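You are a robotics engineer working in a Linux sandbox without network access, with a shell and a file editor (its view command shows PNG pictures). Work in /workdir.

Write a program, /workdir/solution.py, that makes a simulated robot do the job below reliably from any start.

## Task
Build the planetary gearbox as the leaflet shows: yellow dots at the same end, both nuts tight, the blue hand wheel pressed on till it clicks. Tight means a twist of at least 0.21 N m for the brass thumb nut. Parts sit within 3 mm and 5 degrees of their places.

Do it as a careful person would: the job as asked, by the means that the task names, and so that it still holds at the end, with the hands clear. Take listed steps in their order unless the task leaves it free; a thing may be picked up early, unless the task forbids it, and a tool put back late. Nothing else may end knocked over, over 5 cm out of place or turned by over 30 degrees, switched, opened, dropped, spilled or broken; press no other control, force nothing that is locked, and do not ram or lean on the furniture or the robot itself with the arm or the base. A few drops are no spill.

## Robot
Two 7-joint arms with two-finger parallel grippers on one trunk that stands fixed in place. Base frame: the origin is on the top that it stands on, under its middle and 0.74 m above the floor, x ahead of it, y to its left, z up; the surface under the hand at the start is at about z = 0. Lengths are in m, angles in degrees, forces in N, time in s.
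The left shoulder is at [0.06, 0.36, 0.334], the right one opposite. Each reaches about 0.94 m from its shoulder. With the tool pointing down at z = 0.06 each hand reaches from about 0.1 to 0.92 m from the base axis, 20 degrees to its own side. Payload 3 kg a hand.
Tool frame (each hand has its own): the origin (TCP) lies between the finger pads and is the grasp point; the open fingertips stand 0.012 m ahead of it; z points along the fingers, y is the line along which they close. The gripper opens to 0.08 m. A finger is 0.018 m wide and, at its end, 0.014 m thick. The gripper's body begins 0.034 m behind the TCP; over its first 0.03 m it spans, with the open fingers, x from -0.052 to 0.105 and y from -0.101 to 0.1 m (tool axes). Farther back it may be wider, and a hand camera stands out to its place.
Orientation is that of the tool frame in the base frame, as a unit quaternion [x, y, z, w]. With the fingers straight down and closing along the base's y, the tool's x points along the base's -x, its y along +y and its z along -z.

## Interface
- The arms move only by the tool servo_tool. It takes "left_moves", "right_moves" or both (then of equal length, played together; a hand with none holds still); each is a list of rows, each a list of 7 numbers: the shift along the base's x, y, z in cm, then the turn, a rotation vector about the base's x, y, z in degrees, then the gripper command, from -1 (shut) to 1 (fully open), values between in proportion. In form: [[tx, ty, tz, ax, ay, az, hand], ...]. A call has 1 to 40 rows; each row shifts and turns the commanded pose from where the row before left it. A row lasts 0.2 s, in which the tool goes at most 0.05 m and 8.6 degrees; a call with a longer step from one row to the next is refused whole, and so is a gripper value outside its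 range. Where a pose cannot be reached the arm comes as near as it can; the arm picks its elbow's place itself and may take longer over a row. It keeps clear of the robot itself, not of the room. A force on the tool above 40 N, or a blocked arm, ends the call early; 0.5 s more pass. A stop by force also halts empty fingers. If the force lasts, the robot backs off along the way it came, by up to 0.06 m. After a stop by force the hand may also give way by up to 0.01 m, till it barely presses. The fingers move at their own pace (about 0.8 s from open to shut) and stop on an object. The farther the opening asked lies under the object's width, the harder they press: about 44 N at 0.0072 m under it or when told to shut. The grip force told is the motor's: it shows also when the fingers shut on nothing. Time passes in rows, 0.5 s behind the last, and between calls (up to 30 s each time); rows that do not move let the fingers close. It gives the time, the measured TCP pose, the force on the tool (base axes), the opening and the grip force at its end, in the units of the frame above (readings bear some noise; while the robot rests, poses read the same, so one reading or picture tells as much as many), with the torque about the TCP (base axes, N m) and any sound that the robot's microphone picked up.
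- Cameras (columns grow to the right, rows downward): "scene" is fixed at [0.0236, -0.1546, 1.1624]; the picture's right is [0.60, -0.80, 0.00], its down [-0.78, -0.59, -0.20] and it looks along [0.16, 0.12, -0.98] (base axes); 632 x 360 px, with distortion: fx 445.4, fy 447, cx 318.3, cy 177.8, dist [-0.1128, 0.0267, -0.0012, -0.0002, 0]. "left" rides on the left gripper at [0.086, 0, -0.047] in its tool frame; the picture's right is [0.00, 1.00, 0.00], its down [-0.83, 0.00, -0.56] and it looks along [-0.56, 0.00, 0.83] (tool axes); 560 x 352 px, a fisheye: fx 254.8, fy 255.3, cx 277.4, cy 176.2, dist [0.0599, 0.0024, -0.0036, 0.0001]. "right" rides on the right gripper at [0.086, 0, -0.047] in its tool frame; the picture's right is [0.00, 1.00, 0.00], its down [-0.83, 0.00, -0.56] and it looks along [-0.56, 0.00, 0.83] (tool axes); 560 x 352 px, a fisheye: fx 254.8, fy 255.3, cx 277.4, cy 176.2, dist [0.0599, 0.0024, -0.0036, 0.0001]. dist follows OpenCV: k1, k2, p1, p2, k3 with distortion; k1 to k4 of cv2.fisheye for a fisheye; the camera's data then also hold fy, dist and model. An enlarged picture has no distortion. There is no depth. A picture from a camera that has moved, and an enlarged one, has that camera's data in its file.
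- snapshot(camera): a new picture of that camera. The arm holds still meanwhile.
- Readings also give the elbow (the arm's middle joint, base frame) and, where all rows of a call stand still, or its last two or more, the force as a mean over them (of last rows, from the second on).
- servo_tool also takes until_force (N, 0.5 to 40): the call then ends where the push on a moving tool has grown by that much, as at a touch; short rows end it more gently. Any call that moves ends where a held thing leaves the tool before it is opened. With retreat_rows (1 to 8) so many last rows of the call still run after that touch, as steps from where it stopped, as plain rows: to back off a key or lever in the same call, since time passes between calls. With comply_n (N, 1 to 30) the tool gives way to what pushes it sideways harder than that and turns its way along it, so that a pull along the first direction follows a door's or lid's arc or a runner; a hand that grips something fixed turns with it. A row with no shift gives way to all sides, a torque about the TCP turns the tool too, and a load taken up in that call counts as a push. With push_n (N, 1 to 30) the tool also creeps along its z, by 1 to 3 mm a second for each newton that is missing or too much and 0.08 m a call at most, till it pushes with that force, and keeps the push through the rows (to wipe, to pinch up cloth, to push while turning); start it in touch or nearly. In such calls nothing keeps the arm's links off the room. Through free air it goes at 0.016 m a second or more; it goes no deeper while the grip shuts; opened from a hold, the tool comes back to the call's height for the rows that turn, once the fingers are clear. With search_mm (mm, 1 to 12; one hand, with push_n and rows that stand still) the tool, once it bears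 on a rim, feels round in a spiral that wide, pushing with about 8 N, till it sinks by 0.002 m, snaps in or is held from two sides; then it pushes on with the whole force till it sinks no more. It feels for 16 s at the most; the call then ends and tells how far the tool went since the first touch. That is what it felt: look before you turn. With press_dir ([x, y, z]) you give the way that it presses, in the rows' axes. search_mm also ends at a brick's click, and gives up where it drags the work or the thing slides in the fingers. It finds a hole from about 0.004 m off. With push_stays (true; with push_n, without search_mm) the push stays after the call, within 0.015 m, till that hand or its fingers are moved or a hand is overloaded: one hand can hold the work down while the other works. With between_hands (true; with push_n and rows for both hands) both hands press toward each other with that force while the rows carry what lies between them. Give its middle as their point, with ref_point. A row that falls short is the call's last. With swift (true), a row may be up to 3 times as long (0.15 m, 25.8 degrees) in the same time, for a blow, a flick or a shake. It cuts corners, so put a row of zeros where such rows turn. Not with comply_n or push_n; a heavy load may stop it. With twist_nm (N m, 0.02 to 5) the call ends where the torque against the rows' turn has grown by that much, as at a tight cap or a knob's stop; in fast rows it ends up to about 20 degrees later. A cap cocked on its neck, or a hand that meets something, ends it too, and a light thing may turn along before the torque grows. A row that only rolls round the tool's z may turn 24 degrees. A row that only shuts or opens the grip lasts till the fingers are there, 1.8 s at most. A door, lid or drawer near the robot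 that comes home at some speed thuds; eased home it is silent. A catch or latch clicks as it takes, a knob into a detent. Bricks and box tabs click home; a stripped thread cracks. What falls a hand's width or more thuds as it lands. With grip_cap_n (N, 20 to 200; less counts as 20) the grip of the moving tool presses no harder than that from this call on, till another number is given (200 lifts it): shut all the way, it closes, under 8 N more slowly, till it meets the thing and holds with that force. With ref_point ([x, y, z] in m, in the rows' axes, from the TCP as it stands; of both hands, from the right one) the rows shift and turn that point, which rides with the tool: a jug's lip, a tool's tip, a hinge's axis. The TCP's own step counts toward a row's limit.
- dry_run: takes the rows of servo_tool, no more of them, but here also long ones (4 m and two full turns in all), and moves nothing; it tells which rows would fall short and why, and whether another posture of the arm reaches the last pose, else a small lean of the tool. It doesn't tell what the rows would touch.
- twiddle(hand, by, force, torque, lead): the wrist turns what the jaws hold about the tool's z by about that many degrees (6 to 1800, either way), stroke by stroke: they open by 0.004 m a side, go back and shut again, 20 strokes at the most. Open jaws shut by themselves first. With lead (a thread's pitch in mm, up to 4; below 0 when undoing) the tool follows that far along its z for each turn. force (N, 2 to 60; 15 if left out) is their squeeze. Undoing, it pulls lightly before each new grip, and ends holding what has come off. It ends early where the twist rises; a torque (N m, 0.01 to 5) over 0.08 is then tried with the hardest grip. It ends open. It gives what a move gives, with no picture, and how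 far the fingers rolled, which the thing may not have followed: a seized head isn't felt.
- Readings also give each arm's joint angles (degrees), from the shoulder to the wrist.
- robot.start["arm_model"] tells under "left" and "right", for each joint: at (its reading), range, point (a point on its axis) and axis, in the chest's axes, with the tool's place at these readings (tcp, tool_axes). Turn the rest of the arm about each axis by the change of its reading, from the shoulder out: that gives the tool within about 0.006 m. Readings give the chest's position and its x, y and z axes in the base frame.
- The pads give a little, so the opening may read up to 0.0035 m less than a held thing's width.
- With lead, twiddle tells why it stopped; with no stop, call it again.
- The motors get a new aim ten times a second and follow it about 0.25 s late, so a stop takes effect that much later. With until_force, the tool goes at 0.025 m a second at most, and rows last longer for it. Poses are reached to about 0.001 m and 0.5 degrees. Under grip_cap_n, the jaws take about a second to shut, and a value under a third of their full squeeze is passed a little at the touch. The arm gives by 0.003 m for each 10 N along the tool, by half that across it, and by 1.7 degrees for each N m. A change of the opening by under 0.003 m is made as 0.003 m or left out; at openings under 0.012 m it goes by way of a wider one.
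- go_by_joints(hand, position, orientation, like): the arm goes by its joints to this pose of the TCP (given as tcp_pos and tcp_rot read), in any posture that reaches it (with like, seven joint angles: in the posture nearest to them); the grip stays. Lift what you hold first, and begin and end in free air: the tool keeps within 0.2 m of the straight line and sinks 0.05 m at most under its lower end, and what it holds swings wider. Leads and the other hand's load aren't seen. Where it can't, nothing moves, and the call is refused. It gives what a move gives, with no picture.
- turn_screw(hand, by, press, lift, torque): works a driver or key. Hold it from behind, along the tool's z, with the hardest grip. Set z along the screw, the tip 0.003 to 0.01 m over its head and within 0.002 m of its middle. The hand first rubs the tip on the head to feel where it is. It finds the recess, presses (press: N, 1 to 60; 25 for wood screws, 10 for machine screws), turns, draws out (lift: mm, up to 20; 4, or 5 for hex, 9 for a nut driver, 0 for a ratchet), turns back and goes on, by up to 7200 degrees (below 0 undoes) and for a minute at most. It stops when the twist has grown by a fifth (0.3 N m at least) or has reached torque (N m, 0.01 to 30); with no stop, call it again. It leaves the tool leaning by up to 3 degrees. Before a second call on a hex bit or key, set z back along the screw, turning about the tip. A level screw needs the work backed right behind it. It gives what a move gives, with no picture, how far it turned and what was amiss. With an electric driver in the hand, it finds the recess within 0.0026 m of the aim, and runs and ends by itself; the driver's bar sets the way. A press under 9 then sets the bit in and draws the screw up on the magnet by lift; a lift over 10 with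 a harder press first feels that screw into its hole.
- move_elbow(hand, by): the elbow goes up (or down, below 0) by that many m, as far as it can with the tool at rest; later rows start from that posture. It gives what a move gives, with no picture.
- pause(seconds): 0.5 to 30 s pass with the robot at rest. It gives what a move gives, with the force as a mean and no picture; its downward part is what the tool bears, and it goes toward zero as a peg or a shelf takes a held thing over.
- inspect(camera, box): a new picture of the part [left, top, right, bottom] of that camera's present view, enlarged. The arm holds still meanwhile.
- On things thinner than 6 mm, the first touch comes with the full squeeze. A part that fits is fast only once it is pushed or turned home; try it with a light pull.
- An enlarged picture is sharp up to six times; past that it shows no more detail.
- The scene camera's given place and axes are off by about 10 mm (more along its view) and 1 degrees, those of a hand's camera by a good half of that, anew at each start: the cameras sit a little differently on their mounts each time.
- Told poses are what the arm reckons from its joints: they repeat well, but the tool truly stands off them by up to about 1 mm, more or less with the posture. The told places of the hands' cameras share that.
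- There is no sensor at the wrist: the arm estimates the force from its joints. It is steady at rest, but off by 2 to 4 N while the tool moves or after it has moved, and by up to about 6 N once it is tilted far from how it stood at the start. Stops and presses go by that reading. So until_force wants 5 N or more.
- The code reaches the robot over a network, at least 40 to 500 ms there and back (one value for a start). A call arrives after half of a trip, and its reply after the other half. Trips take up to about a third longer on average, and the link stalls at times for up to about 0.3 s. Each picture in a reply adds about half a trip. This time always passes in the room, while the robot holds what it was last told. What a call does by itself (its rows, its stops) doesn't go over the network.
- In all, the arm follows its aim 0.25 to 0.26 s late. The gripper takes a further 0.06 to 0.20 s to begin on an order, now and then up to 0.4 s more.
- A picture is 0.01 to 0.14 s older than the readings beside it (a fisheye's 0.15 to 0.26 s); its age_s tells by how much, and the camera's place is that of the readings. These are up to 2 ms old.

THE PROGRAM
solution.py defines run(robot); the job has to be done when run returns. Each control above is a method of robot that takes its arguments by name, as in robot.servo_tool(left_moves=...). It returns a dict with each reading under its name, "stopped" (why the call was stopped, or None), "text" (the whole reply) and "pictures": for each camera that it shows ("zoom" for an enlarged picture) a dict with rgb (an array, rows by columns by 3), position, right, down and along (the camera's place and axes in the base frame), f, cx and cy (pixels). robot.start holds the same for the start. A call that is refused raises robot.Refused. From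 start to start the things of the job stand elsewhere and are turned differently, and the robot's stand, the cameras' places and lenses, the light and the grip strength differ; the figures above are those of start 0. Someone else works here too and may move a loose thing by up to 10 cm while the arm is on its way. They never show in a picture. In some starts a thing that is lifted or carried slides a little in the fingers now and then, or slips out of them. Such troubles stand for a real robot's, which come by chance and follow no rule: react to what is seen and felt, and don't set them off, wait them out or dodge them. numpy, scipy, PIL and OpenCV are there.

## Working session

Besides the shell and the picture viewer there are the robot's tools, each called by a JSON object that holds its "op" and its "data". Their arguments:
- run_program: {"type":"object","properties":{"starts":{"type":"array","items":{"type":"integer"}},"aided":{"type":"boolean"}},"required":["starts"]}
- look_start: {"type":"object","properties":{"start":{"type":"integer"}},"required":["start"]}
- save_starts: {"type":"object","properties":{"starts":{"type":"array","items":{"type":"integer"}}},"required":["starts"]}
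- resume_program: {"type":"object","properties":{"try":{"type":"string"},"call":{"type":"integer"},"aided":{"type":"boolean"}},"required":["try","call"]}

Start 0 reads:
time_s: 0.0
left_tcp_pos: [0.4835, -0.039, 0.3737]
left_tcp_rot: [0.0, 1.0, 0.0, 0.0]
left_force: [0.0, 0.0, 0.0]
left_wrist_torque: [0.0, 0.0, 0.0]
left_width: 0.0802
left_grasp_force: 0.1
left_joint angles: [39.0, 4.4, 4.4, 106.9, -0.3, 68.8, 43.5]
left_elbow: [0.1379, 0.2879, 0.6431]
right_tcp_pos: [0.3527, -0.4715, 0.2899]
right_tcp_rot: [0.0, 1.0, 0.0, 0.0]
right_force: [0.0, 0.0, 0.0]
right_wrist_torque: [0.0, 0.0, 0.0]
right_width: 0.0802
right_grasp_force: 0.1
right_joint angles: [3.2, -44.5, -24.1, 161.8, -19.1, 61.4, -5.1]
right_elbow: [-0.106, -0.4029, 0.6121]
chest position: [-0.0, 0.0002, 0.3341]
chest axes: [[1.0, 0.0, 0.0], [0.0, 1.0, 0.0], [0.0, 0.0, 1.0]]
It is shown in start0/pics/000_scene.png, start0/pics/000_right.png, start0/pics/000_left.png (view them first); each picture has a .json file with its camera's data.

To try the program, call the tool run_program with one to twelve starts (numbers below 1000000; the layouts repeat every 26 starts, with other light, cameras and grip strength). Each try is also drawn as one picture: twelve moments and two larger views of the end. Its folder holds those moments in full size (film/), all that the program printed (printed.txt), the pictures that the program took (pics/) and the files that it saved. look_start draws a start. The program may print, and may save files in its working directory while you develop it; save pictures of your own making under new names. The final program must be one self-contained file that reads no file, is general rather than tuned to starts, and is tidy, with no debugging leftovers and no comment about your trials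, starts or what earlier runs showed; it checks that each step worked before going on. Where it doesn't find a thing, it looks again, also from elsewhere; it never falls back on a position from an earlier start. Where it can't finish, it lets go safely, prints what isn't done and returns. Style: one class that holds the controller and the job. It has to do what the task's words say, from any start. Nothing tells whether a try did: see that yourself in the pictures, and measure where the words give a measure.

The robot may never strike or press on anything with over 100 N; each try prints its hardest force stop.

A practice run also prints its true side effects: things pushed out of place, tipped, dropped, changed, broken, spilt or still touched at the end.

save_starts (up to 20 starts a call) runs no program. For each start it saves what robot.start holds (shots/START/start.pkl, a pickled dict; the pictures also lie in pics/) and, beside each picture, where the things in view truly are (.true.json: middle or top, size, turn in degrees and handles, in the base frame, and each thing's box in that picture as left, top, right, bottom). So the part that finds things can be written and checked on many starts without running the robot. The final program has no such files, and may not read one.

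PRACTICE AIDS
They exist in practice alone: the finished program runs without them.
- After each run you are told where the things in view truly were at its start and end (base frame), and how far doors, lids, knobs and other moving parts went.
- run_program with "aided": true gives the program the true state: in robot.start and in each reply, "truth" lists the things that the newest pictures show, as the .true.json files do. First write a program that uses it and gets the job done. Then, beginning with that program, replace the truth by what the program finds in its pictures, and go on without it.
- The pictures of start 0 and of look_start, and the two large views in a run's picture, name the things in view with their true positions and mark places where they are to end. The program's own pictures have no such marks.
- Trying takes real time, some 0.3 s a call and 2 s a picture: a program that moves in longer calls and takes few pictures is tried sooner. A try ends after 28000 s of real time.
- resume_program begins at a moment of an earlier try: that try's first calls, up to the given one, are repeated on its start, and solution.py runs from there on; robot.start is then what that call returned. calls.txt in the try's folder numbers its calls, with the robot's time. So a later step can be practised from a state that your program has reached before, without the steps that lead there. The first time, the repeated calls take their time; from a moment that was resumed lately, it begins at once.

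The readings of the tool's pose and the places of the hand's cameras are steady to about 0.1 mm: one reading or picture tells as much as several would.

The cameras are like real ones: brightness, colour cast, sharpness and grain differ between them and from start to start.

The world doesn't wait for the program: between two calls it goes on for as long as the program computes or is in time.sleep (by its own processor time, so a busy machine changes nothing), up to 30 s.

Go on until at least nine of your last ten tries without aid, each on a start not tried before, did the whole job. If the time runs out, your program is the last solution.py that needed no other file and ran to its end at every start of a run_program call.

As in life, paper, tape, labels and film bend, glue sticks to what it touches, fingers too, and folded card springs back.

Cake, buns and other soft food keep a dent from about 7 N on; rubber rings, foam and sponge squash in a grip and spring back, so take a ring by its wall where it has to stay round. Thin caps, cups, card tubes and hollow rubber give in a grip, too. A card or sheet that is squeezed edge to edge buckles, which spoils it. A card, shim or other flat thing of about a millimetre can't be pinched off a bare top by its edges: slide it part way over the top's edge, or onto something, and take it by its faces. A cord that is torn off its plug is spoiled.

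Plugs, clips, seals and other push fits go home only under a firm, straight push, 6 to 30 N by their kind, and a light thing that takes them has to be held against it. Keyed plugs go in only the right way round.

```bash
cd /workdir; ls -laR . | head -60; cat start0/pics/*.json; nproc; free -g; python3 --version; pip list 2>/dev/null
```

```text
.:
total 16
drwxr-xr-x  4 agent agent 4096 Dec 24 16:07 .
drwxr-xr-x 22 root  root  4096 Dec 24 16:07 ..
drwxr-xr-x  2 agent agent 4096 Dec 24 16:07 pics
drwxr-xr-x  3 agent agent 4096 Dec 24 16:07 start0

./pics:
total 8
drwxr-xr-x 2 agent agent 4096 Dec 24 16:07 .
drwxr-xr-x 4 agent agent 4096 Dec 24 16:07 ..

./start0:
total 12
drwxr-xr-x 3 agent agent 4096 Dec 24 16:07 .
drwxr-xr-x 4 agent agent 4096 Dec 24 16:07 ..
drwxr-xr-x 2 agent agent 4096 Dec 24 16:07 pics

./start0/pics:
total 912
drwxr-xr-x 2 agent agent   4096 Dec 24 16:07 .
drwxr-xr-x 3 agent agent   4096 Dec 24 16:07 ..
-rw-r--r-- 1 agent agent    272 Jan  1  1970 000_left.json
-rw-r--r-- 1 agent agent 272378 Jan  1  1970 000_left.png
-rw-r--r-- 1 agent agent    273 Jan  1  1970 000_right.json
-rw-r--r-- 1 agent agent 293581 Jan  1  1970 000_right.png
-rw-r--r-- 1 agent agent    278 Jan  1  1970 000_scene.json
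-rw-r--r-- 1 agent agent 340422 Jan  1  1970 000_scene.png
{"position": [0.3969, -0.0399, 0.4213], "right": [-0.0013, 1.0, 0.0002], "down": [0.8273, 0.0009, 0.5617], "along": [0.5617, 0.0009, -0.8273], "f": 254.8, "cx": 277.4, "cy": 176.2, "fy": 255.3, "dist": [0.0599, 0.0024, -0.0036, 0.0001], "model": "fisheye", "age_s": 0.241}{"position": [0.2663, -0.4724, 0.3373], "right": [-0.0014, 1.0, -0.0008], "down": [0.8272, 0.0016, 0.5618], "along": [0.5618, 0.0003, -0.8273], "f": 254.8, "cx": 277.4, "cy": 176.2, "fy": 255.3, "dist": [0.0599, 0.0024, -0.0036, 0.0001], "model": "fisheye", "age_s": 0.197}{"position": [0.0236, -0.1546, 1.1624], "right": [0.6001, -0.7999, 0.0], "down": [-0.784, -0.5882, -0.1986], "along": [0.1588, 0.1192, -0.9801], "f": 445.4, "cx": 318.3, "cy": 177.8, "fy": 447.0, "dist": [-0.1128, 0.0267, -0.0012, -0.0002, 0], "model": "radial", "age_s": 0.108}2
               total        used        free      shared  buff/cache   available
Mem:               3           0           3           0           0           3
Swap:              0           0           0
Python 3.13.15
```

View /workdir/start0/pics/000_scene.png

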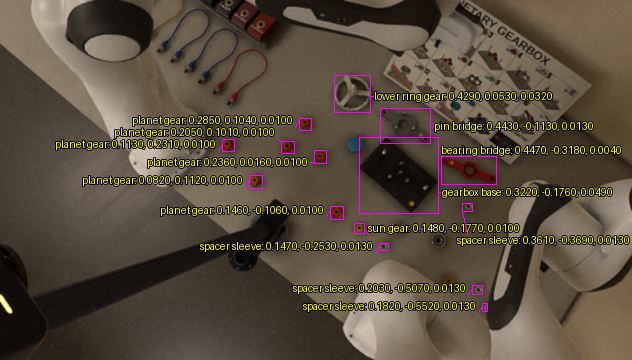

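View /workdir/start0/pics/000_right.png

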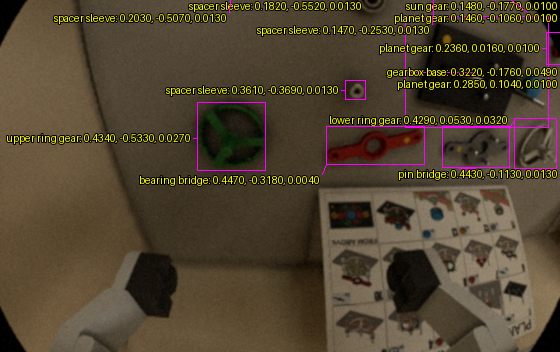

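View /workdir/start0/pics/000_left.png

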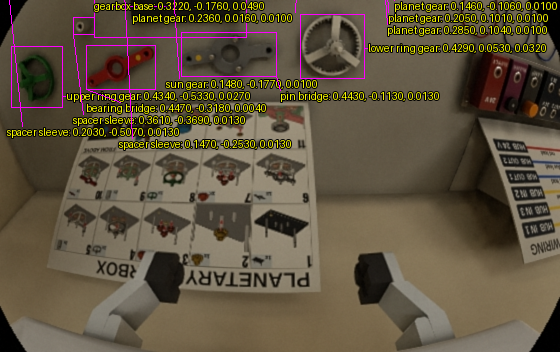

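{"op": "save_starts", "data": {"starts": [0,1,2,3,4,5,6,7,8,9,10,11,12]}}

```text
shots/0: start.pkl, pics/000_scene.true.json, pics/000_right.true.json, pics/000_left.true.json
shots/1: start.pkl, pics/000_scene.true.json, pics/000_right.true.json, pics/000_left.true.json
shots/2: start.pkl, pics/000_scene.true.json, pics/000_right.true.json, pics/000_left.true.json
shots/3: start.pkl, pics/000_scene.true.json, pics/000_right.true.json, pics/000_left.true.json
shots/4: start.pkl, pics/000_scene.true.json, pics/000_right.true.json, pics/000_left.true.json
shots/5: start.pkl, pics/000_scene.true.json, pics/000_right.true.json, pics/000_left.true.json
shots/6: start.pkl, pics/000_scene.true.json, pics/000_right.true.json, pics/000_left.true.json
shots/7: start.pkl, pics/000_scene.true.json, pics/000_right.true.json, pics/000_left.true.json
shots/8: start.pkl, pics/000_scene.true.json, pics/000_right.true.json, pics/000_left.true.json
shots/9: start.pkl, pics/000_scene.true.json, pics/000_right.true.json, pics/000_left.true.json
shots/10: start.pkl, pics/000_scene.true.json, pics/000_right.true.json, pics/000_left.true.json
shots/11: start.pkl, pics/000_scene.true.json, pics/000_right.true.json, pics/000_left.true.json
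shots/12: start.pkl, pics/000_scene.true.json, pics/000_right.true.json, pics/000_left.true.json
```

{"op": "look_start", "data": {"start": 1}}

```text
time_s: 0.0
left_tcp_pos: [0.5736, 0.136, 0.3521]
left_tcp_rot: [0.0, 1.0, 0.0, 0.0]
left_force: [0.0, 0.0, 0.0]
left_wrist_torque: [0.0, 0.0, 0.0]
left_width: 0.08
left_grasp_force: 0.1
left_joint angles: [17.9, 1.4, 5.7, 113.9, -0.2, 64.8, 23.7]
left_elbow: [0.1429, 0.3251, 0.6481]
right_tcp_pos: [0.6246, -0.2639, 0.3442]
right_tcp_rot: [-0.001, 1.0, -0.001, 0.0]
right_force: [0.0, 0.0, 0.0]
right_wrist_torque: [0.0, 0.0, 0.0]
right_width: 0.08
right_grasp_force: 0.2
right_joint angles: [5.3, 3.8, 4.5, 112.0, -0.4, 64.3, 9.9]
right_elbow: [0.1621, -0.344, 0.6441]
chest position: [0.0001, 0.0001, 0.3339]
chest axes: [[1.0, 0.0004, 0.0], [-0.0004, 1.0, 0.0], [0.0, 0.0, 1.0]]
pictures: runs/002_start1/pics/000_scene.png, runs/002_start1/pics/000_right.png, runs/002_start1/pics/000_left.png
```

```bash
cd /workdir; cat shots/0/pics/000_scene.true.json; echo; cat shots/0/pics/000_right.true.json; echo; python3 -c "
import pickle
d=pickle.load(open('shots/0/start.pkl','rb'))
for k,v in d.items():
    if k=='pictures':
        for c,p in v.items(): print(c,{kk:(vv if kk!='rgb' else vv.shape) for kk,vv in p.items()})
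    else: print(k,repr(v))
"; python3 -c "import numpy, scipy, cv2, PIL; print(numpy.__version__, scipy.__version__, cv2.__version__, PIL.__version__)"; python3 -c "help('modules')" 2>/dev/null | head -100
```

```text
{"time_s": 0.0, "things": [{"name": "gearbox base", "centre": [0.322, -0.176, 0.049], "size": [0.18, 0.11, 0.098], "yaw": -95.0, "tilt": 0, "foot_top_z": [0.0, 0.099], "box": [359, 137, 438, 213]}, {"name": "sun gear", "centre": [0.148, -0.177, 0.01], "size": [0.027, 0.027, 0.019], "yaw": -163.0, "tilt": 0, "foot_top_z": [0.0, 0.019], "box": [354, 223, 364, 233]}, {"name": "planet gear", "centre": [0.146, -0.106, 0.01], "size": [0.033, 0.033, 0.019], "yaw": 93.0, "tilt": 0, "foot_top_z": [0.0, 0.019], "box": [330, 206, 343, 219]}, {"name": "planet gear", "centre": [0.082, 0.112, 0.01], "size": [0.033, 0.033, 0.019], "yaw": 41.0, "tilt": 0, "foot_top_z": [0.0, 0.019], "box": [249, 175, 262, 188]}, {"name": "planet gear", "centre": [0.113, 0.231, 0.01], "size": [0.033, 0.033, 0.019], "yaw": -78.0, "tilt": 0, "foot_top_z": [0.0, 0.019], "box": [222, 139, 234, 151]}, {"name": "planet gear", "centre": [0.236, 0.016, 0.01], "size": [0.033, 0.033, 0.019], "yaw": 73.0, "tilt": 0, "foot_top_z": [0.0, 0.019], "box": [314, 150, 326, 163]}, {"name": "planet gear", "centre": [0.205, 0.101, 0.01], "size": [0.033, 0.033, 0.019], "yaw": -20.0, "tilt": 0, "foot_top_z": [0.0, 0.019], "box": [281, 141, 294, 153]}, {"name": "planet gear", "centre": [0.285, 0.104, 0.01], "size": [0.033, 0.033, 0.019], "yaw": -113.0, "tilt": 0, "foot_top_z": [0.0, 0.019], "box": [299, 118, 311, 130]}, {"name": "lower ring gear", "centre": [0.429, 0.053, 0.032], "size": [0.096, 0.097, 0.064], "yaw": -1.0, "tilt": 0, "foot_top_z": [0.0, 0.064], "box": [334, 75, 370, 112]}, {"name": "upper ring gear",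 "centre": [0.434, -0.533, 0.027], "size": [0.096, 0.097, 0.053], "yaw": 29.0, "tilt": 0, "foot_top_z": [0.0, 0.053]}, {"name": "pin bridge", "centre": [0.443, -0.113, 0.013], "size": [0.155, 0.063, 0.026], "yaw": -86.0, "tilt": 0, "foot_top_z": [0.0, 0.026], "box": [380, 108, 430, 143]}, {"name": "bearing bridge", "centre": [0.447, -0.318, 0.004], "size": [0.155, 0.047, 0.008], "yaw": 105.0, "tilt": 0, "foot_top_z": [0.0, 0.008], "box": [441, 156, 496, 184]}, {"name": "spacer sleeve", "centre": [0.182, -0.552, 0.013], "size": [0.018, 0.017, 0.025], "yaw": -77.0, "tilt": 0, "foot_top_z": [0.0, 0.025], "box": [482, 303, 487, 311]}, {"name": "spacer sleeve", "centre": [0.361, -0.369, 0.013], "size": [0.018, 0.017, 0.025], "yaw": 50.0, "tilt": 0, "foot_top_z": [0.0, 0.025], "box": [462, 203, 472, 211]}, {"name": "spacer sleeve", "centre": [0.203, -0.507, 0.013], "size": [0.018, 0.017, 0.025], "yaw": -124.0, "tilt": 0, "foot_top_z": [0.0, 0.025], "box": [472, 285, 482, 294]}, {"name": "spacer sleeve", "centre": [0.147, -0.253, 0.013], "size": [0.018, 0.017, 0.025], "yaw": -114.0, "tilt": 0, "foot_top_z": [0.0, 0.025], "box": [379, 243, 388, 250]}]}
{"time_s": 0.0, "things": [{"name": "gearbox base", "centre": [0.322, -0.176, 0.049], "size": [0.18, 0.11, 0.098], "yaw": -95.0, "tilt": 0, "foot_top_z": [0.0, 0.099], "box": [405, 16, 548, 127]}, {"name": "sun gear", "centre": [0.148, -0.177, 0.01], "size": [0.027, 0.027, 0.019], "yaw": -163.0, "tilt": 0, "foot_top_z": [0.0, 0.019], "box": [477, -58, 513, -21]}, {"name": "planet gear", "centre": [0.146, -0.106, 0.01], "size": [0.033, 0.033, 0.019], "yaw": 93.0, "tilt": 0, "foot_top_z": [0.0, 0.019], "box": [507, -48, 547, -3]}, {"name": "planet gear", "centre": [0.082, 0.112, 0.01], "size": [0.033, 0.033, 0.019], "yaw": 41.0, "tilt":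 0, "foot_top_z": [0.0, 0.019]}, {"name": "planet gear", "centre": [0.113, 0.231, 0.01], "size": [0.033, 0.033, 0.019], "yaw": -78.0, "tilt": 0, "foot_top_z": [0.0, 0.019]}, {"name": "planet gear", "centre": [0.236, 0.016, 0.01], "size": [0.033, 0.033, 0.019], "yaw": 73.0, "tilt": 0, "foot_top_z": [0.0, 0.019], "box": [546, 32, 570, 64]}, {"name": "planet gear", "centre": [0.205, 0.101, 0.01], "size": [0.033, 0.033, 0.019], "yaw": -20.0, "tilt": 0, "foot_top_z": [0.0, 0.019]}, {"name": "planet gear", "centre": [0.285, 0.104, 0.01], "size": [0.033, 0.033, 0.019], "yaw": -113.0, "tilt": 0, "foot_top_z": [0.0, 0.019], "box": [563, 70, 581, 95]}, {"name": "lower ring gear", "centre": [0.429, 0.053, 0.032], "size": [0.096, 0.097, 0.064], "yaw": -1.0, "tilt": 0, "foot_top_z": [0.0, 0.064], "box": [514, 118, 556, 168]}, {"name": "upper ring gear", "centre": [0.434, -0.533, 0.027], "size": [0.096, 0.097, 0.053], "yaw": 29.0, "tilt": 0, "foot_top_z": [0.0, 0.053], "box": [197, 102, 265, 170]}, {"name": "pin bridge", "centre": [0.443, -0.113, 0.013], "size": [0.155, 0.063, 0.026], "yaw": -86.0, "tilt": 0, "foot_top_z": [0.0, 0.026], "box": [442, 126, 509, 167]}, {"name": "bearing bridge", "centre": [0.447, -0.318, 0.004], "size": [0.155, 0.047, 0.008], "yaw": 105.0, "tilt": 0, "foot_top_z": [0.0, 0.008], "box": [326, 126, 424, 164]}, {"name": "spacer sleeve", "centre": [0.182, -0.552, 0.013], "size": [0.018, 0.017, 0.025], "yaw": -77.0, "tilt": 0, "foot_top_z": [0.0, 0.025], "box": [189, -72, 216, -48]}, {"name": "spacer sleeve", "centre": [0.361, -0.369, 0.013], "size": [0.018, 0.017, 0.025], "yaw": 50.0, "tilt": 0, "foot_top_z": [0.0, 0.025], "box": [345, 80, 365, 99]}, {"name": "spacer sleeve", "centre": [0.203, -0.507, 0.013], "size": [0.018, 0.017, 0.025], "yaw": -124.0, "tilt":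 0, "foot_top_z": [0.0, 0.025], "box": [233, -56, 254, -34]}, {"name": "spacer sleeve", "centre": [0.147, -0.253, 0.013], "size": [0.018, 0.017, 0.025], "yaw": -114.0, "tilt": 0, "foot_top_z": [0.0, 0.025], "box": [436, -76, 474, -42]}]}
stopped None
text 'time_s: 0.0\nleft_tcp_pos: [0.4835, -0.039, 0.3737]\nleft_tcp_rot: [0.0, 1.0, 0.0, 0.0]\nleft_force: [0.0, 0.0, 0.0]\nleft_wrist_torque: [0.0, 0.0, 0.0]\nleft_width: 0.0802\nleft_grasp_force: 0.1\nleft_joint angles: [39.0, 4.4, 4.4, 106.9, -0.3, 68.8, 43.5]\nleft_elbow: [0.1379, 0.2879, 0.6431]\nright_tcp_pos: [0.3527, -0.4715, 0.2899]\nright_tcp_rot: [0.0, 1.0, 0.0, 0.0]\nright_force: [0.0, 0.0, 0.0]\nright_wrist_torque: [0.0, 0.0, 0.0]\nright_width: 0.0802\nright_grasp_force: 0.1\nright_joint angles: [3.2, -44.5, -24.1, 161.8, -19.1, 61.4, -5.1]\nright_elbow: [-0.106, -0.4029, 0.6121]\nchest position: [-0.0, 0.0002, 0.3341]\nchest axes: [[1.0, 0.0, 0.0], [0.0, 1.0, 0.0], [0.0, 0.0, 1.0]]'
time_s 0.0
left_tcp_pos [0.4835, -0.039, 0.3737]
left_tcp_rot [0.0, 1.0, 0.0, 0.0]
left_force [0.0, 0.0, 0.0]
left_wrist_torque [0.0, 0.0, 0.0]
left_width 0.0802
left_grasp_force 0.1
left_joint angles [39.0, 4.4, 4.4, 106.9, -0.3, 68.8, 43.5]
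left_elbow [0.1379, 0.2879, 0.6431]
right_tcp_pos [0.3527, -0.4715, 0.2899]
right_tcp_rot [0.0, 1.0, 0.0, 0.0]
right_force [0.0, 0.0, 0.0]
right_wrist_torque [0.0, 0.0, 0.0]
right_width 0.0802
right_grasp_force 0.1
right_joint angles [3.2, -44.5, -24.1, 161.8, -19.1, 61.4, -5.1]
right_elbow [-0.106, -0.4029, 0.6121]
chest position [-0.0, 0.0002, 0.3341]
chest axes [[1.0, 0.0, 0.0], [0.0, 1.0, 0.0], [0.0, 0.0, 1.0]]
scene {'position': array([ 0.0236, -0.1546,  1.1624]), 'right': array([ 0.6001, -0.7999,  0.    ]), 'down': array([-0.784 , -0.5882, -0.1986]), 'along': array([ 0.1588,  0.1192, -0.9801]), 'f': 445.4, 'cx': 318.3, 'cy': 177.8, 'fy': 447.0, 'dist': array([-0.1128,  0.0267, -0.0012, -0.0002,  0.    ]), 'model': 'radial', 'age_s': 0.108, 'rgb': (360, 632, 3)}
right {'position': array([ 0.2663, -0.4724,  0.3373]), 'right': array([-1.4e-03,  1.0e+00, -8.0e-04]), 'down': array([0.8272, 0.0016, 0.5618]), 'along': array([ 5.618e-01,  3.000e-04, -8.273e-01]), 'f': 254.8, 'cx': 277.4, 'cy': 176.2, 'fy': 255.3, 'dist': array([ 0.0599,  0.0024, -0.0036,  0.0001]), 'model': 'fisheye', 'age_s': 0.197, 'rgb': (352, 560, 3)}
left {'position': array([ 0.3969, -0.0399,  0.4213]), 'right': array([-1.3e-03,  1.0e+00,  2.0e-04]), 'down': array([0.8273, 0.0009, 0.5617]), 'along': array([ 0.5617,  0.0009, -0.8273]), 'f': 254.8, 'cx': 277.4, 'cy': 176.2, 'fy': 255.3, 'dist': array([ 0.0599,  0.0024, -0.0036,  0.0001]), 'model': 'fisheye', 'age_s': 0.241, 'rgb': (352, 560, 3)}
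arm_model {'left': {'at': [39.05, 4.35, 4.37, 106.89, -0.35, 68.78, 43.54], 'range': [[-164.0, 164.0], [-99.0, 99.0], [-164.0, 164.0], [6.0, 174.0], [-164.0, 164.0], [-33.0, 179.0], [-209.0, 119.0]], 'point': [[0.06, 0.36, 0.0], [0.06, 0.36, 0.0], [0.0786, 0.3449, 0.3151], [0.1384, 0.2883, 0.3089], [0.4199, 0.0216, 0.2467], [0.4199, 0.0216, 0.2467], [0.4837, -0.039, 0.1397]], 'axis': [[0.0, 0.0, -1.0], [0.63, 0.7766, 0.0], [-0.0589, 0.0478, -0.9971], [0.6871, 0.7265, -0.0058], [-0.6758, 0.642, 0.3622], [0.6887, 0.725, -0.0001], [0.0002, 0.0, 1.0]], 'slides': [False, False, False, False, False, False, False], 'tcp': [0.4836, -0.039, 0.0397], 'tool_axes': [[-1.0, -0.0003, 0.0002], [-0.0003, 1.0, 0.0], [-0.0002, 0.0, -1.0]]}, 'right': {'at': [3.2, -44.54, -24.14, 161.83, -19.1, 61.45, -5.15], 'range': [[-164.0, 164.0], [-99.0, 99.0], [-164.0, 164.0], [6.0, 174.0], [-164.0, 164.0], [-33.0, 179.0], [-209.0, 119.0]], 'point': [[0.06, -0.36, 0.0], [0.06, -0.36, 0.0], [-0.1613, -0.3724, 0.2253], [-0.1058, -0.4031, 0.2781], [0.2648, -0.4635, 0.1632], [0.2648, -0.4635, 0.1632], [0.3525, -0.4715, 0.0562]], 'axis': [[0.0, 0.0, 1.0], [-0.0557, 0.9984, 0.0], [-0.7003, -0.0391, 0.7128], [0.2402, 0.9274, 0.2869], [0.875, -0.0789, -0.4776], [0.0894, 0.996, -0.0007], [0.0003, -0.0008, -1.0]], 'slides': [False, False, False, False, False, False, False], 'tcp': [0.3525, -0.4715, -0.0438], 'tool_axes': [[-1.0, -0.0003, -0.0003], [-0.0003, 1.0, -0.0007], [0.0003, -0.0008, -1.0]]}}
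2.3.5 1.16.1 4.12.0 12.3.0

Please wait a moment while I gather a list of all available modules...

OpenGL              _stat               fcntl               readline
PIL                 _statistics         filecmp             reprlib
__future__          _string             fileinput           resource
__hello__           _strptime           fnmatch             rlcompleter
__phello__          _struct             fractions           robot_link
_abc                _suggestions        fsspec              runpy
_aix_support        _symtable           ftplib              sched
_android_support    _sysconfig          functools           scipy
_apple_support      _sysconfigdata__linux_x86_64-linux-gnu gc                  secrets
_ast                _testbuffer         genericpath         select
_asyncio            _testcapi           getopt              selectors
_bisect             _testclinic         getpass             shelve
_blake2             _testclinic_limited gettext             shlex
_bz2                _testexternalinspection glfw                shutil
_codecs             _testimportmultiple glob                signal
_codecs_cn          _testinternalcapi   graphlib            site
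_codecs_hk          _testlimitedcapi    grp                 smtplib
_codecs_iso2022     _testmultiphase     gzip                socket
_codecs_jp          _testsinglephase    hashlib             socketserver
_codecs_kr          _thread             heapq               sqlite3
_codecs_tw          _threading_local    hmac                sre_compile
_collections        _tokenize           html                sre_constants
_collections_abc    _tracemalloc        http                sre_parse
_colorize           _typing             idlelib             ssl
_compat_pickle      _uuid               imaplib             stat
_compression        _warnings           importlib           statistics
_contextvars        _weakref            importlib_resources string
_csv                _weakrefset         inspect             stringprep
_ctypes             _xxtestfuzz         io                  struct
_ctypes_test        _zoneinfo           ipaddress           subprocess
_curses             abc                 itertools           symtable
_curses_panel       absl                json                sys
_datetime           antigravity         keyword             sysconfig
_dbm                argparse            linecache           syslog
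_decimal            array               locale              tabnanny
_elementtree        ast                 logging             tarfile
_functools          asyncio             lzma                tempfile
_gdbm               atexit              mailbox             termios
_hashlib            base64              marshal             test
_heapq              bdb                 math                textwrap
_imp                binascii            mimetypes           this
_interpchannels     bisect              mmap                threading
_interpqueues       builtins            modulefinder        time
_interpreters       bz2                 mujoco              timeit
_io                 cProfile            multiprocessing     tkinter
_ios_support        calendar            netrc               token
_json               cmath               ntpath              tokenize
_locale             cmd                 nturl2path          tomllib
_lsprof             code                numbers             trace
_lzma               codecs              numpy               traceback
_markupbase         codeop              opcode              tracemalloc
_md5                collections         operator            tty
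_multibytecodec     colorsys            optparse            turtle
_multiprocessing    compileall          os                  turtledemo
_opcode             concurrent          pathlib             types
_opcode_metadata    configparser        pdb                 typing
_operator           contextlib          pickle              typing_extensions
_osx_support        contextvars         pickletools         unicodedata
_pickle             copy                pkgutil             unittest
_posixshmem         copyreg             platform            urllib
_posixsubprocess    csv                 plistlib            uuid
_py_abc             ctypes              poplib              venv
_pydatetime         curses              posix               warnings
_pydecimal          cv2                 posixpath           wave
_pyio               dataclasses         pprint              weakref
_pylong             datetime            profile             webbrowser
_pyrepl             dbm                 pstats              wsgiref
_queue              decimal             pty                 xml
_random             difflib             pwd                 xmlrpc
_sha1               dis                 py_compile          xxlimited
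_sha2               doctest             pyclbr              xxlimited_35
_sha3               email               pydoc               xxsubtype
_signal             encodings           pydoc_data          zipapp
_sitebuiltins       ensurepip           pyexpat             zipfile
_socket             enum                queue               zipimport
_sqlite3            errno               quopri              zipp
_sre                etils               random              zlib
_ssl                faulthandler        re                  zoneinfo

Enter any module name to get more help.  Or, type "modules spam" to search
for modules whose name or summary contain the string "spam".
```

View /workdir/runs/002_start1/pics/000_scene.png

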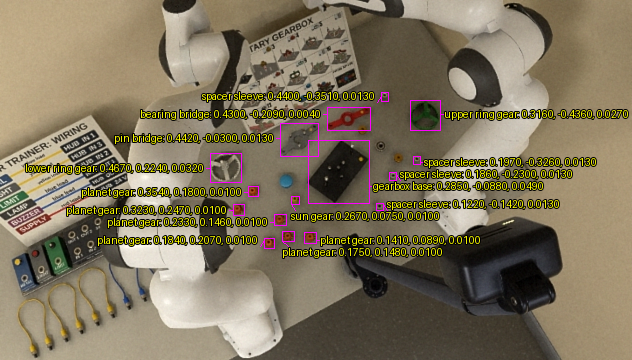

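```bash
cd /workdir; mkdir -p dev; cat > dev/montage.py <<'E'
import sys, cv2, numpy as np
def montage(files, out, cols=2, scale=1.0):
    ims=[cv2.imread(f) if isinstance(f,str) else f for f in files]
    ims=[cv2.resize(i,None,fx=scale,fy=scale,interpolation=cv2.INTER_CUBIC if scale>1 else cv2.INTER_AREA) for i in ims]
    h=max(i.shape[0] for i in ims); w=max(i.shape[1] for i in ims)
    rows=(len(ims)+cols-1)//cols
    M=np.zeros((rows*h,cols*w,3),np.uint8)
    for k,i in enumerate(ims):
        M[k//cols*h:k//cols*h+i.shape[0],k%cols*w:k%cols*w+i.shape[1]]=i
    cv2.imwrite(out,M)
if __name__=='__main__':
    montage(sys.argv[4:],sys.argv[1],int(sys.argv[2]),float(sys.argv[3]))
E
python3 dev/montage.py dev/m.png 3 1 shots/{0,1,2,3,4,5,6,7,8,9,10,11}/pics/000_scene.png
python3 - <<'E'
import pickle,json
for s in range(13):
    d=pickle.load(open(f'shots/{s}/start.pkl','rb'))
    p=d['pictures']['scene']
    print(s,p['position'],p['along'],p['f'],p['rgb'].shape,d['pictures']['left']['f'],d['pictures']['left']['rgb'].shape,d['left_tcp_pos'],d['right_tcp_pos'],d['chest position'])
    t=json.load(open(f'shots/{s}/pics/000_scene.true.json'))['things']
    print('   ',[(x['name'][:7],x['centre'][:2],x['yaw']) if x['name'] in('gearbox base','pin bridge','bearing bridge') else (x['name'][:7],x['centre'][:2]) for x in t])
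E
```

```text
0 [ 0.0236 -0.1546  1.1624] [ 0.1588  0.1192 -0.9801] 445.4 (360, 632, 3) 254.8 (352, 560, 3) [0.4835, -0.039, 0.3737] [0.3527, -0.4715, 0.2899] [-0.0, 0.0002, 0.3341]
    [('gearbox', [0.322, -0.176], -95.0), ('sun gea', [0.148, -0.177]), ('planet ', [0.146, -0.106]), ('planet ', [0.082, 0.112]), ('planet ', [0.113, 0.231]), ('planet ', [0.236, 0.016]), ('planet ', [0.205, 0.101]), ('planet ', [0.285, 0.104]), ('lower r', [0.429, 0.053]), ('upper r', [0.434, -0.533]), ('pin bri', [0.443, -0.113], -86.0), ('bearing', [0.447, -0.318], 105.0), ('spacer ', [0.182, -0.552]), ('spacer ', [0.361, -0.369]), ('spacer ', [0.203, -0.507]), ('spacer ', [0.147, -0.253])]
1 [-0.0902  0.1702  1.3497] [ 0.2529 -0.1393 -0.9574] 445.2 (360, 632, 3) 254.8 (352, 560, 3) [0.5736, 0.136, 0.3521] [0.6246, -0.2639, 0.3442] [0.0001, 0.0001, 0.3339]
    [('gearbox', [0.285, -0.088], -65.0), ('sun gea', [0.267, 0.075]), ('planet ', [0.141, 0.089]), ('planet ', [0.175, 0.148]), ('planet ', [0.184, 0.207]), ('planet ', [0.233, 0.146]), ('planet ', [0.354, 0.18]), ('planet ', [0.323, 0.247]), ('lower r', [0.467, 0.224]), ('upper r', [0.316, -0.436]), ('pin bri', [0.442, -0.03], -78.0), ('bearing', [0.43, -0.209], -93.0), ('spacer ', [0.122, -0.142]), ('spacer ', [0.44, -0.351]), ('spacer ', [0.197, -0.326]), ('spacer ', [0.186, -0.23])]
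2 [ 0.008  -0.1213  1.1228] [ 0.2462  0.0796 -0.966 ] 445.4 (360, 632, 3) 254.8 (352, 560, 3) [0.5561, 0.0677, 0.3003] [0.4537, -0.3469, 0.34] [0.0001, -0.0, 0.3339]
    [('gearbox', [0.289, -0.074], 6.0), ('sun gea', [0.155, 0.055]), ('planet ', [0.106, -0.011]), ('planet ', [0.079, 0.138]), ('planet ', [0.149, 0.226]), ('planet ', [0.283, 0.074]), ('planet ', [0.341, 0.193]), ('planet ', [0.367, 0.258]), ('lower r', [0.478, 0.198]), ('upper r', [0.554, -0.407]), ('pin bri', [0.457, -0.027], -90.0), ('bearing', [0.41, -0.197], 11.0), ('spacer ', [0.374, -0.383]), ('spacer ', [0.182, -0.289]), ('spacer ', [0.331, -0.268]), ('spacer ', [0.236, -0.211])]
3 [-0.1184  0.086   1.1339] [ 0.4564 -0.0531 -0.8882] 392.0 (360, 632, 3) 254.8 (352, 560, 3) [0.481, 0.2613, 0.3483] [0.6316, -0.2969, 0.3779] [0.0001, -0.0, 0.3341]
    [('gearbox', [0.114, -0.16], -100.0), ('sun gea', [0.178, 0.083]), ('planet ', [0.282, 0.182]), ('planet ', [0.08, 0.108]), ('planet ', [0.349, 0.356]), ('planet ', [0.341, 0.06]), ('planet ', [0.251, 0.126]), ('planet ', [0.198, 0.285]), ('lower r', [0.444, 0.214]), ('upper r', [0.551, -0.392]), ('pin bri', [0.441, -0.07], -101.0), ('bearing', [0.318, -0.087], 89.0), ('spacer ', [0.251, -0.204]), ('spacer ', [0.193, -0.354]), ('spacer ', [0.233, -0.032]), ('spacer ', [0.349, -0.332])]
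4 [-0.0415 -0.0129  1.084 ] [ 0.2905 -0.03   -0.9564] 427.1 (360, 632, 3) 254.8 (352, 560, 3) [0.541, 0.1872, 0.2942] [0.4703, -0.2891, 0.3391] [-0.0001, 0.0001, 0.3339]
    [('gearbox', [0.322, -0.118], -91.0), ('sun gea', [0.116, 0.086]), ('planet ', [0.231, 0.032]), ('planet ', [0.222, 0.094]), ('planet ', [0.23, 0.243]), ('planet ', [0.169, 0.005]), ('planet ', [0.308, 0.217]), ('planet ', [0.235, 0.31]), ('lower r', [0.428, 0.209]), ('upper r', [0.425, -0.379]), ('pin bri', [0.423, 0.058], -178.0), ('bearing', [0.461, -0.148], -102.0), ('spacer ', [0.214, -0.281]), ('spacer ', [0.255, -0.262]), ('spacer ', [0.239, -0.107]), ('spacer ', [0.528, -0.412])]
5 [-0.124   0.0577  1.4217] [ 0.2341 -0.0859 -0.9684] 434.1 (360, 632, 3) 254.8 (352, 560, 3) [0.6156, 0.0546, 0.3059] [0.5319, -0.3899, 0.3306] [-0.0001, 0.0, 0.3338]
    [('gearbox', [0.305, -0.19], -90.0), ('sun gea', [0.167, -0.147]), ('planet ', [0.184, -0.015]), ('planet ', [0.164, 0.044]), ('planet ', [0.118, 0.183]), ('planet ', [0.29, 0.028]), ('planet ', [0.252, -0.037]), ('planet ', [0.285, 0.103]), ('lower r', [0.439, 0.086]), ('upper r', [0.464, -0.497]), ('pin bri', [0.426, -0.103], -87.0), ('bearing', [0.43, -0.318], -89.0), ('spacer ', [0.092, -0.181]), ('spacer ', [0.137, -0.249]), ('spacer ', [0.317, -0.327]), ('ball be', [0.202, -0.209])]
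6 [-2.000e-04  7.265e-01  7.560e-01] [ 0.3786 -0.6177 -0.6893] 347.3 (360, 632, 3) 254.8 (352, 560, 3) [0.4902, 0.3621, 0.3502] [0.5606, -0.1442, 0.3358] [0.0001, 0.0002, 0.3339]
    [('gearbox', [0.27, 0.003], -89.0), ('sun gea', [0.226, 0.149]), ('planet ', [0.167, 0.055]), ('planet ', [0.208, 0.341]), ('planet ', [0.278, 0.459]), ('planet ', [0.301, 0.209]), ('planet ', [0.217, 0.279]), ('planet ', [0.365, 0.336]), ('lower r', [0.469, 0.32]), ('upper r', [0.384, -0.394]), ('pin bri', [0.421, 0.142], -99.0), ('bearing', [0.445, -0.129], -91.0), ('spacer ', [0.33, -0.136]), ('spacer ', [0.292, -0.118]), ('ball be', [0.242, -0.183]), ('brass t', [0.353, -0.226])]
7 [-0.1252  0.102   1.1291] [ 0.35   -0.0054 -0.9367] 445.4 (360, 632, 3) 254.8 (352, 560, 3) [0.4768, 0.3815, 0.3446] [0.5649, -0.0751, 0.3351] [0.0001, -0.0, 0.3341]
    [('gearbox', [0.184, 0.027], 20.0), ('sun gea', [0.211, 0.169]), ('planet ', [0.047, 0.228]), ('planet ', [0.157, 0.256]), ('planet ', [0.28, 0.444]), ('planet ', [0.356, 0.256]), ('planet ', [0.245, 0.257]), ('planet ', [0.364, 0.341]), ('lower r', [0.495, 0.286]), ('upper r', [0.435, -0.337]), ('pin bri', [0.387, 0.08], 175.0), ('bearing', [0.449, -0.158], -118.0), ('spacer ', [0.081, -0.088]), ('spacer ', [0.207, -0.29]), ('spacer ', [0.302, -0.308]), ('spacer ', [0.08, -0.179])]
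8 [-0.0171  0.2196  0.9064] [ 0.3244 -0.4081 -0.8534] 391.5 (360, 632, 3) 254.8 (352, 560, 3) [0.4842, -0.0357, 0.2789] [0.3502, -0.4325, 0.2954] [-0.0001, -0.0, 0.3341]
    [('gearbox', [0.317, -0.301], -86.0), ('sun gea', [0.163, -0.177]), ('planet ', [0.102, -0.172]), ('planet ', [0.069, -0.115]), ('planet ', [0.183, -0.04]), ('planet ', [0.331, -0.066]), ('planet ', [0.315, 0.012]), ('planet ', [0.196, 0.098]), ('lower r', [0.42, 0.011]), ('upper r', [0.441, -0.582]), ('pin bri', [0.443, -0.222], -88.0), ('bearing', [0.44, -0.415], -78.0), ('spacer ', [0.282, -0.135]), ('spacer ', [0.178, -0.328]), ('spacer ', [0.069, -0.576]), ('spacer ', [0.259, -0.584])]
9 [-0.009   0.051   1.1319] [ 0.2429  0.0326 -0.9695] 417.1 (360, 632, 3) 254.8 (352, 560, 3) [0.4703, 0.4796, 0.3566] [0.5568, -0.0507, 0.3488] [-0.0, -0.0, 0.334]
    [('gearbox', [0.205, 0.038], -168.0), ('sun gea', [0.117, 0.147]), ('planet ', [0.224, 0.223]), ('planet ', [0.158, 0.257]), ('planet ', [0.262, 0.423]), ('planet ', [0.45, 0.226]), ('planet ', [0.313, 0.249]), ('planet ', [0.356, 0.37]), ('lower r', [0.47, 0.37]), ('upper r', [0.512, -0.299]), ('pin bri', [0.435, 0.091], -89.0), ('bearing', [0.406, -0.095], 88.0), ('spacer ', [0.274, -0.099]), ('spacer ', [0.227, -0.154]), ('spacer ', [0.209, -0.086]), ('spacer ', [0.321, -0.066])]
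10 [-0.0153 -0.0099  1.0968] [ 0.269   0.0443 -0.9621] 405.8 (360, 632, 3) 254.8 (352, 560, 3) [0.4424, 0.5056, 0.3146] [0.6554, 0.0067, 0.2828] [-0.0, -0.0, 0.334]
    [('gearbox', [0.304, -0.011], 108.0), ('sun gea', [0.257, 0.148]), ('planet ', [0.17, 0.231]), ('planet ', [0.25, 0.209]), ('planet ', [0.239, 0.349]), ('planet ', [0.375, 0.282]), ('planet ', [0.321, 0.231]), ('planet ', [0.177, 0.325]), ('lower r', [0.473, 0.337]), ('upper r', [0.424, -0.33]), ('pin bri', [0.443, 0.094], -97.0), ('bearing', [0.445, -0.109], -83.0), ('spacer ', [0.172, 0.122]), ('spacer ', [0.24, -0.366]), ('spacer ', [0.093, -0.167]), ('spacer ', [0.373, -0.147])]
11 [-0.017  -0.0721  1.132 ] [ 0.1949 -0.0773 -0.9778] 355.4 (360, 632, 3) 254.8 (352, 560, 3) [0.524, -0.0202, 0.3193] [0.3885, -0.4516, 0.3841] [0.0001, 0.0002, 0.3341]
    [('gearbox', [0.308, -0.195], -85.0), ('sun gea', [0.327, 0.026]), ('planet ', [0.186, -0.039]), ('planet ', [0.136, 0.024]), ('planet ', [0.163, 0.118]), ('planet ', [0.232, 0.037]), ('planet ', [0.301, 0.139]), ('planet ', [0.209, 0.223]), ('lower r', [0.436, 0.108]), ('upper r', [0.458, -0.538]), ('pin bri', [0.441, -0.095], -88.0), ('bearing', [0.429, -0.331], -101.0), ('spacer ', [0.258, -0.614]), ('spacer ', [0.204, -0.166]), ('spacer ', [0.268, -0.332]), ('spacer ', [0.207, -0.219])]
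12 [-0.0957 -0.0247  0.8788] [ 0.4129 -0.1586 -0.8969] 264.0 (360, 632, 3) 254.8 (352, 560, 3) [0.5606, -0.0197, 0.3276] [0.4052, -0.3767, 0.3321] [0.0001, -0.0, 0.3339]
    [('gearbox', [0.306, -0.214], -87.0), ('sun gea', [0.151, -0.057]), ('planet ', [0.095, 0.039]), ('planet ', [0.194, 0.104]), ('planet ', [0.127, 0.237]), ('planet ', [0.174, 0.011]), ('planet ', [0.255, 0.059]), ('planet ', [0.332, 0.101]), ('lower r', [0.447, 0.078]), ('upper r', [0.459, -0.584]), ('pin bri', [0.463, -0.094], 102.0), ('bearing', [0.447, -0.311], -89.0), ('spacer ', [0.402, -0.202]), ('spacer ', [0.524, -0.464]), ('spacer ', [0.167, -0.205]), ('spacer ', [0.172, -0.162])]
```

View /workdir/dev/m.png

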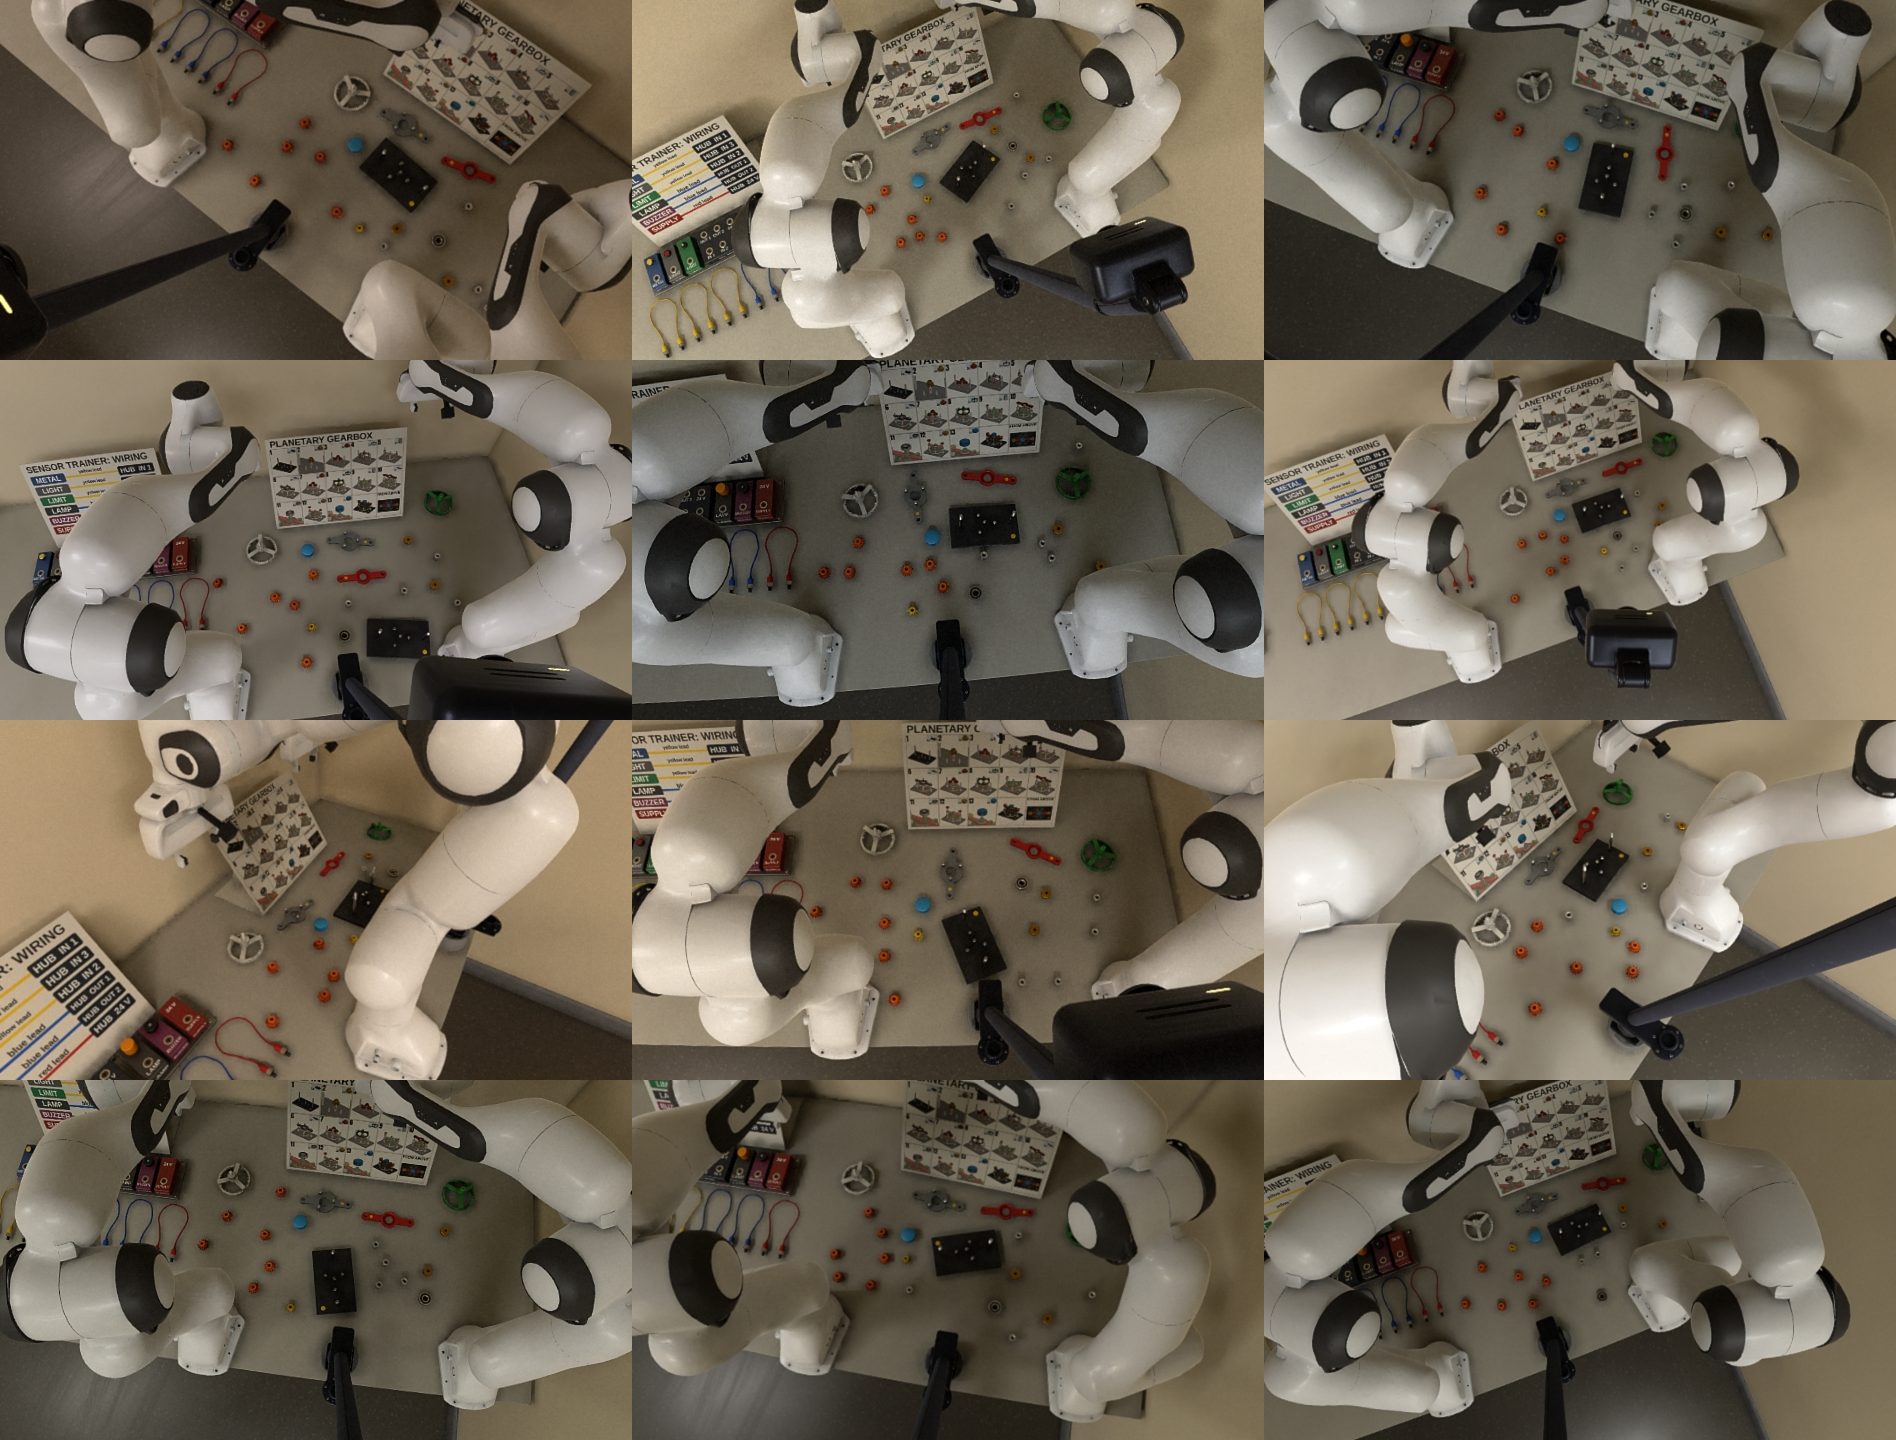

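{"op": "save_starts", "data": {"starts": [13,14,15,16,17,18,19,20,21,22,23,24,25]}}

```text
shots/13: start.pkl, pics/000_scene.true.json, pics/000_right.true.json, pics/000_left.true.json
shots/14: start.pkl, pics/000_scene.true.json, pics/000_right.true.json, pics/000_left.true.json
shots/15: start.pkl, pics/000_scene.true.json, pics/000_right.true.json, pics/000_left.true.json
shots/16: start.pkl, pics/000_scene.true.json, pics/000_right.true.json, pics/000_left.true.json
shots/17: start.pkl, pics/000_scene.true.json, pics/000_right.true.json, pics/000_left.true.json
shots/18: start.pkl, pics/000_scene.true.json, pics/000_right.true.json, pics/000_left.true.json
shots/19: start.pkl, pics/000_scene.true.json, pics/000_right.true.json, pics/000_left.true.json
shots/20: start.pkl, pics/000_scene.true.json, pics/000_right.true.json, pics/000_left.true.json
shots/21: start.pkl, pics/000_scene.true.json, pics/000_right.true.json, pics/000_left.true.json
shots/22: start.pkl, pics/000_scene.true.json, pics/000_right.true.json, pics/000_left.true.json
shots/23: start.pkl, pics/000_scene.true.json, pics/000_right.true.json, pics/000_left.true.json
shots/24: start.pkl, pics/000_scene.true.json, pics/000_right.true.json, pics/000_left.true.json
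shots/25: start.pkl, pics/000_scene.true.json, pics/000_right.true.json, pics/000_left.true.json
```

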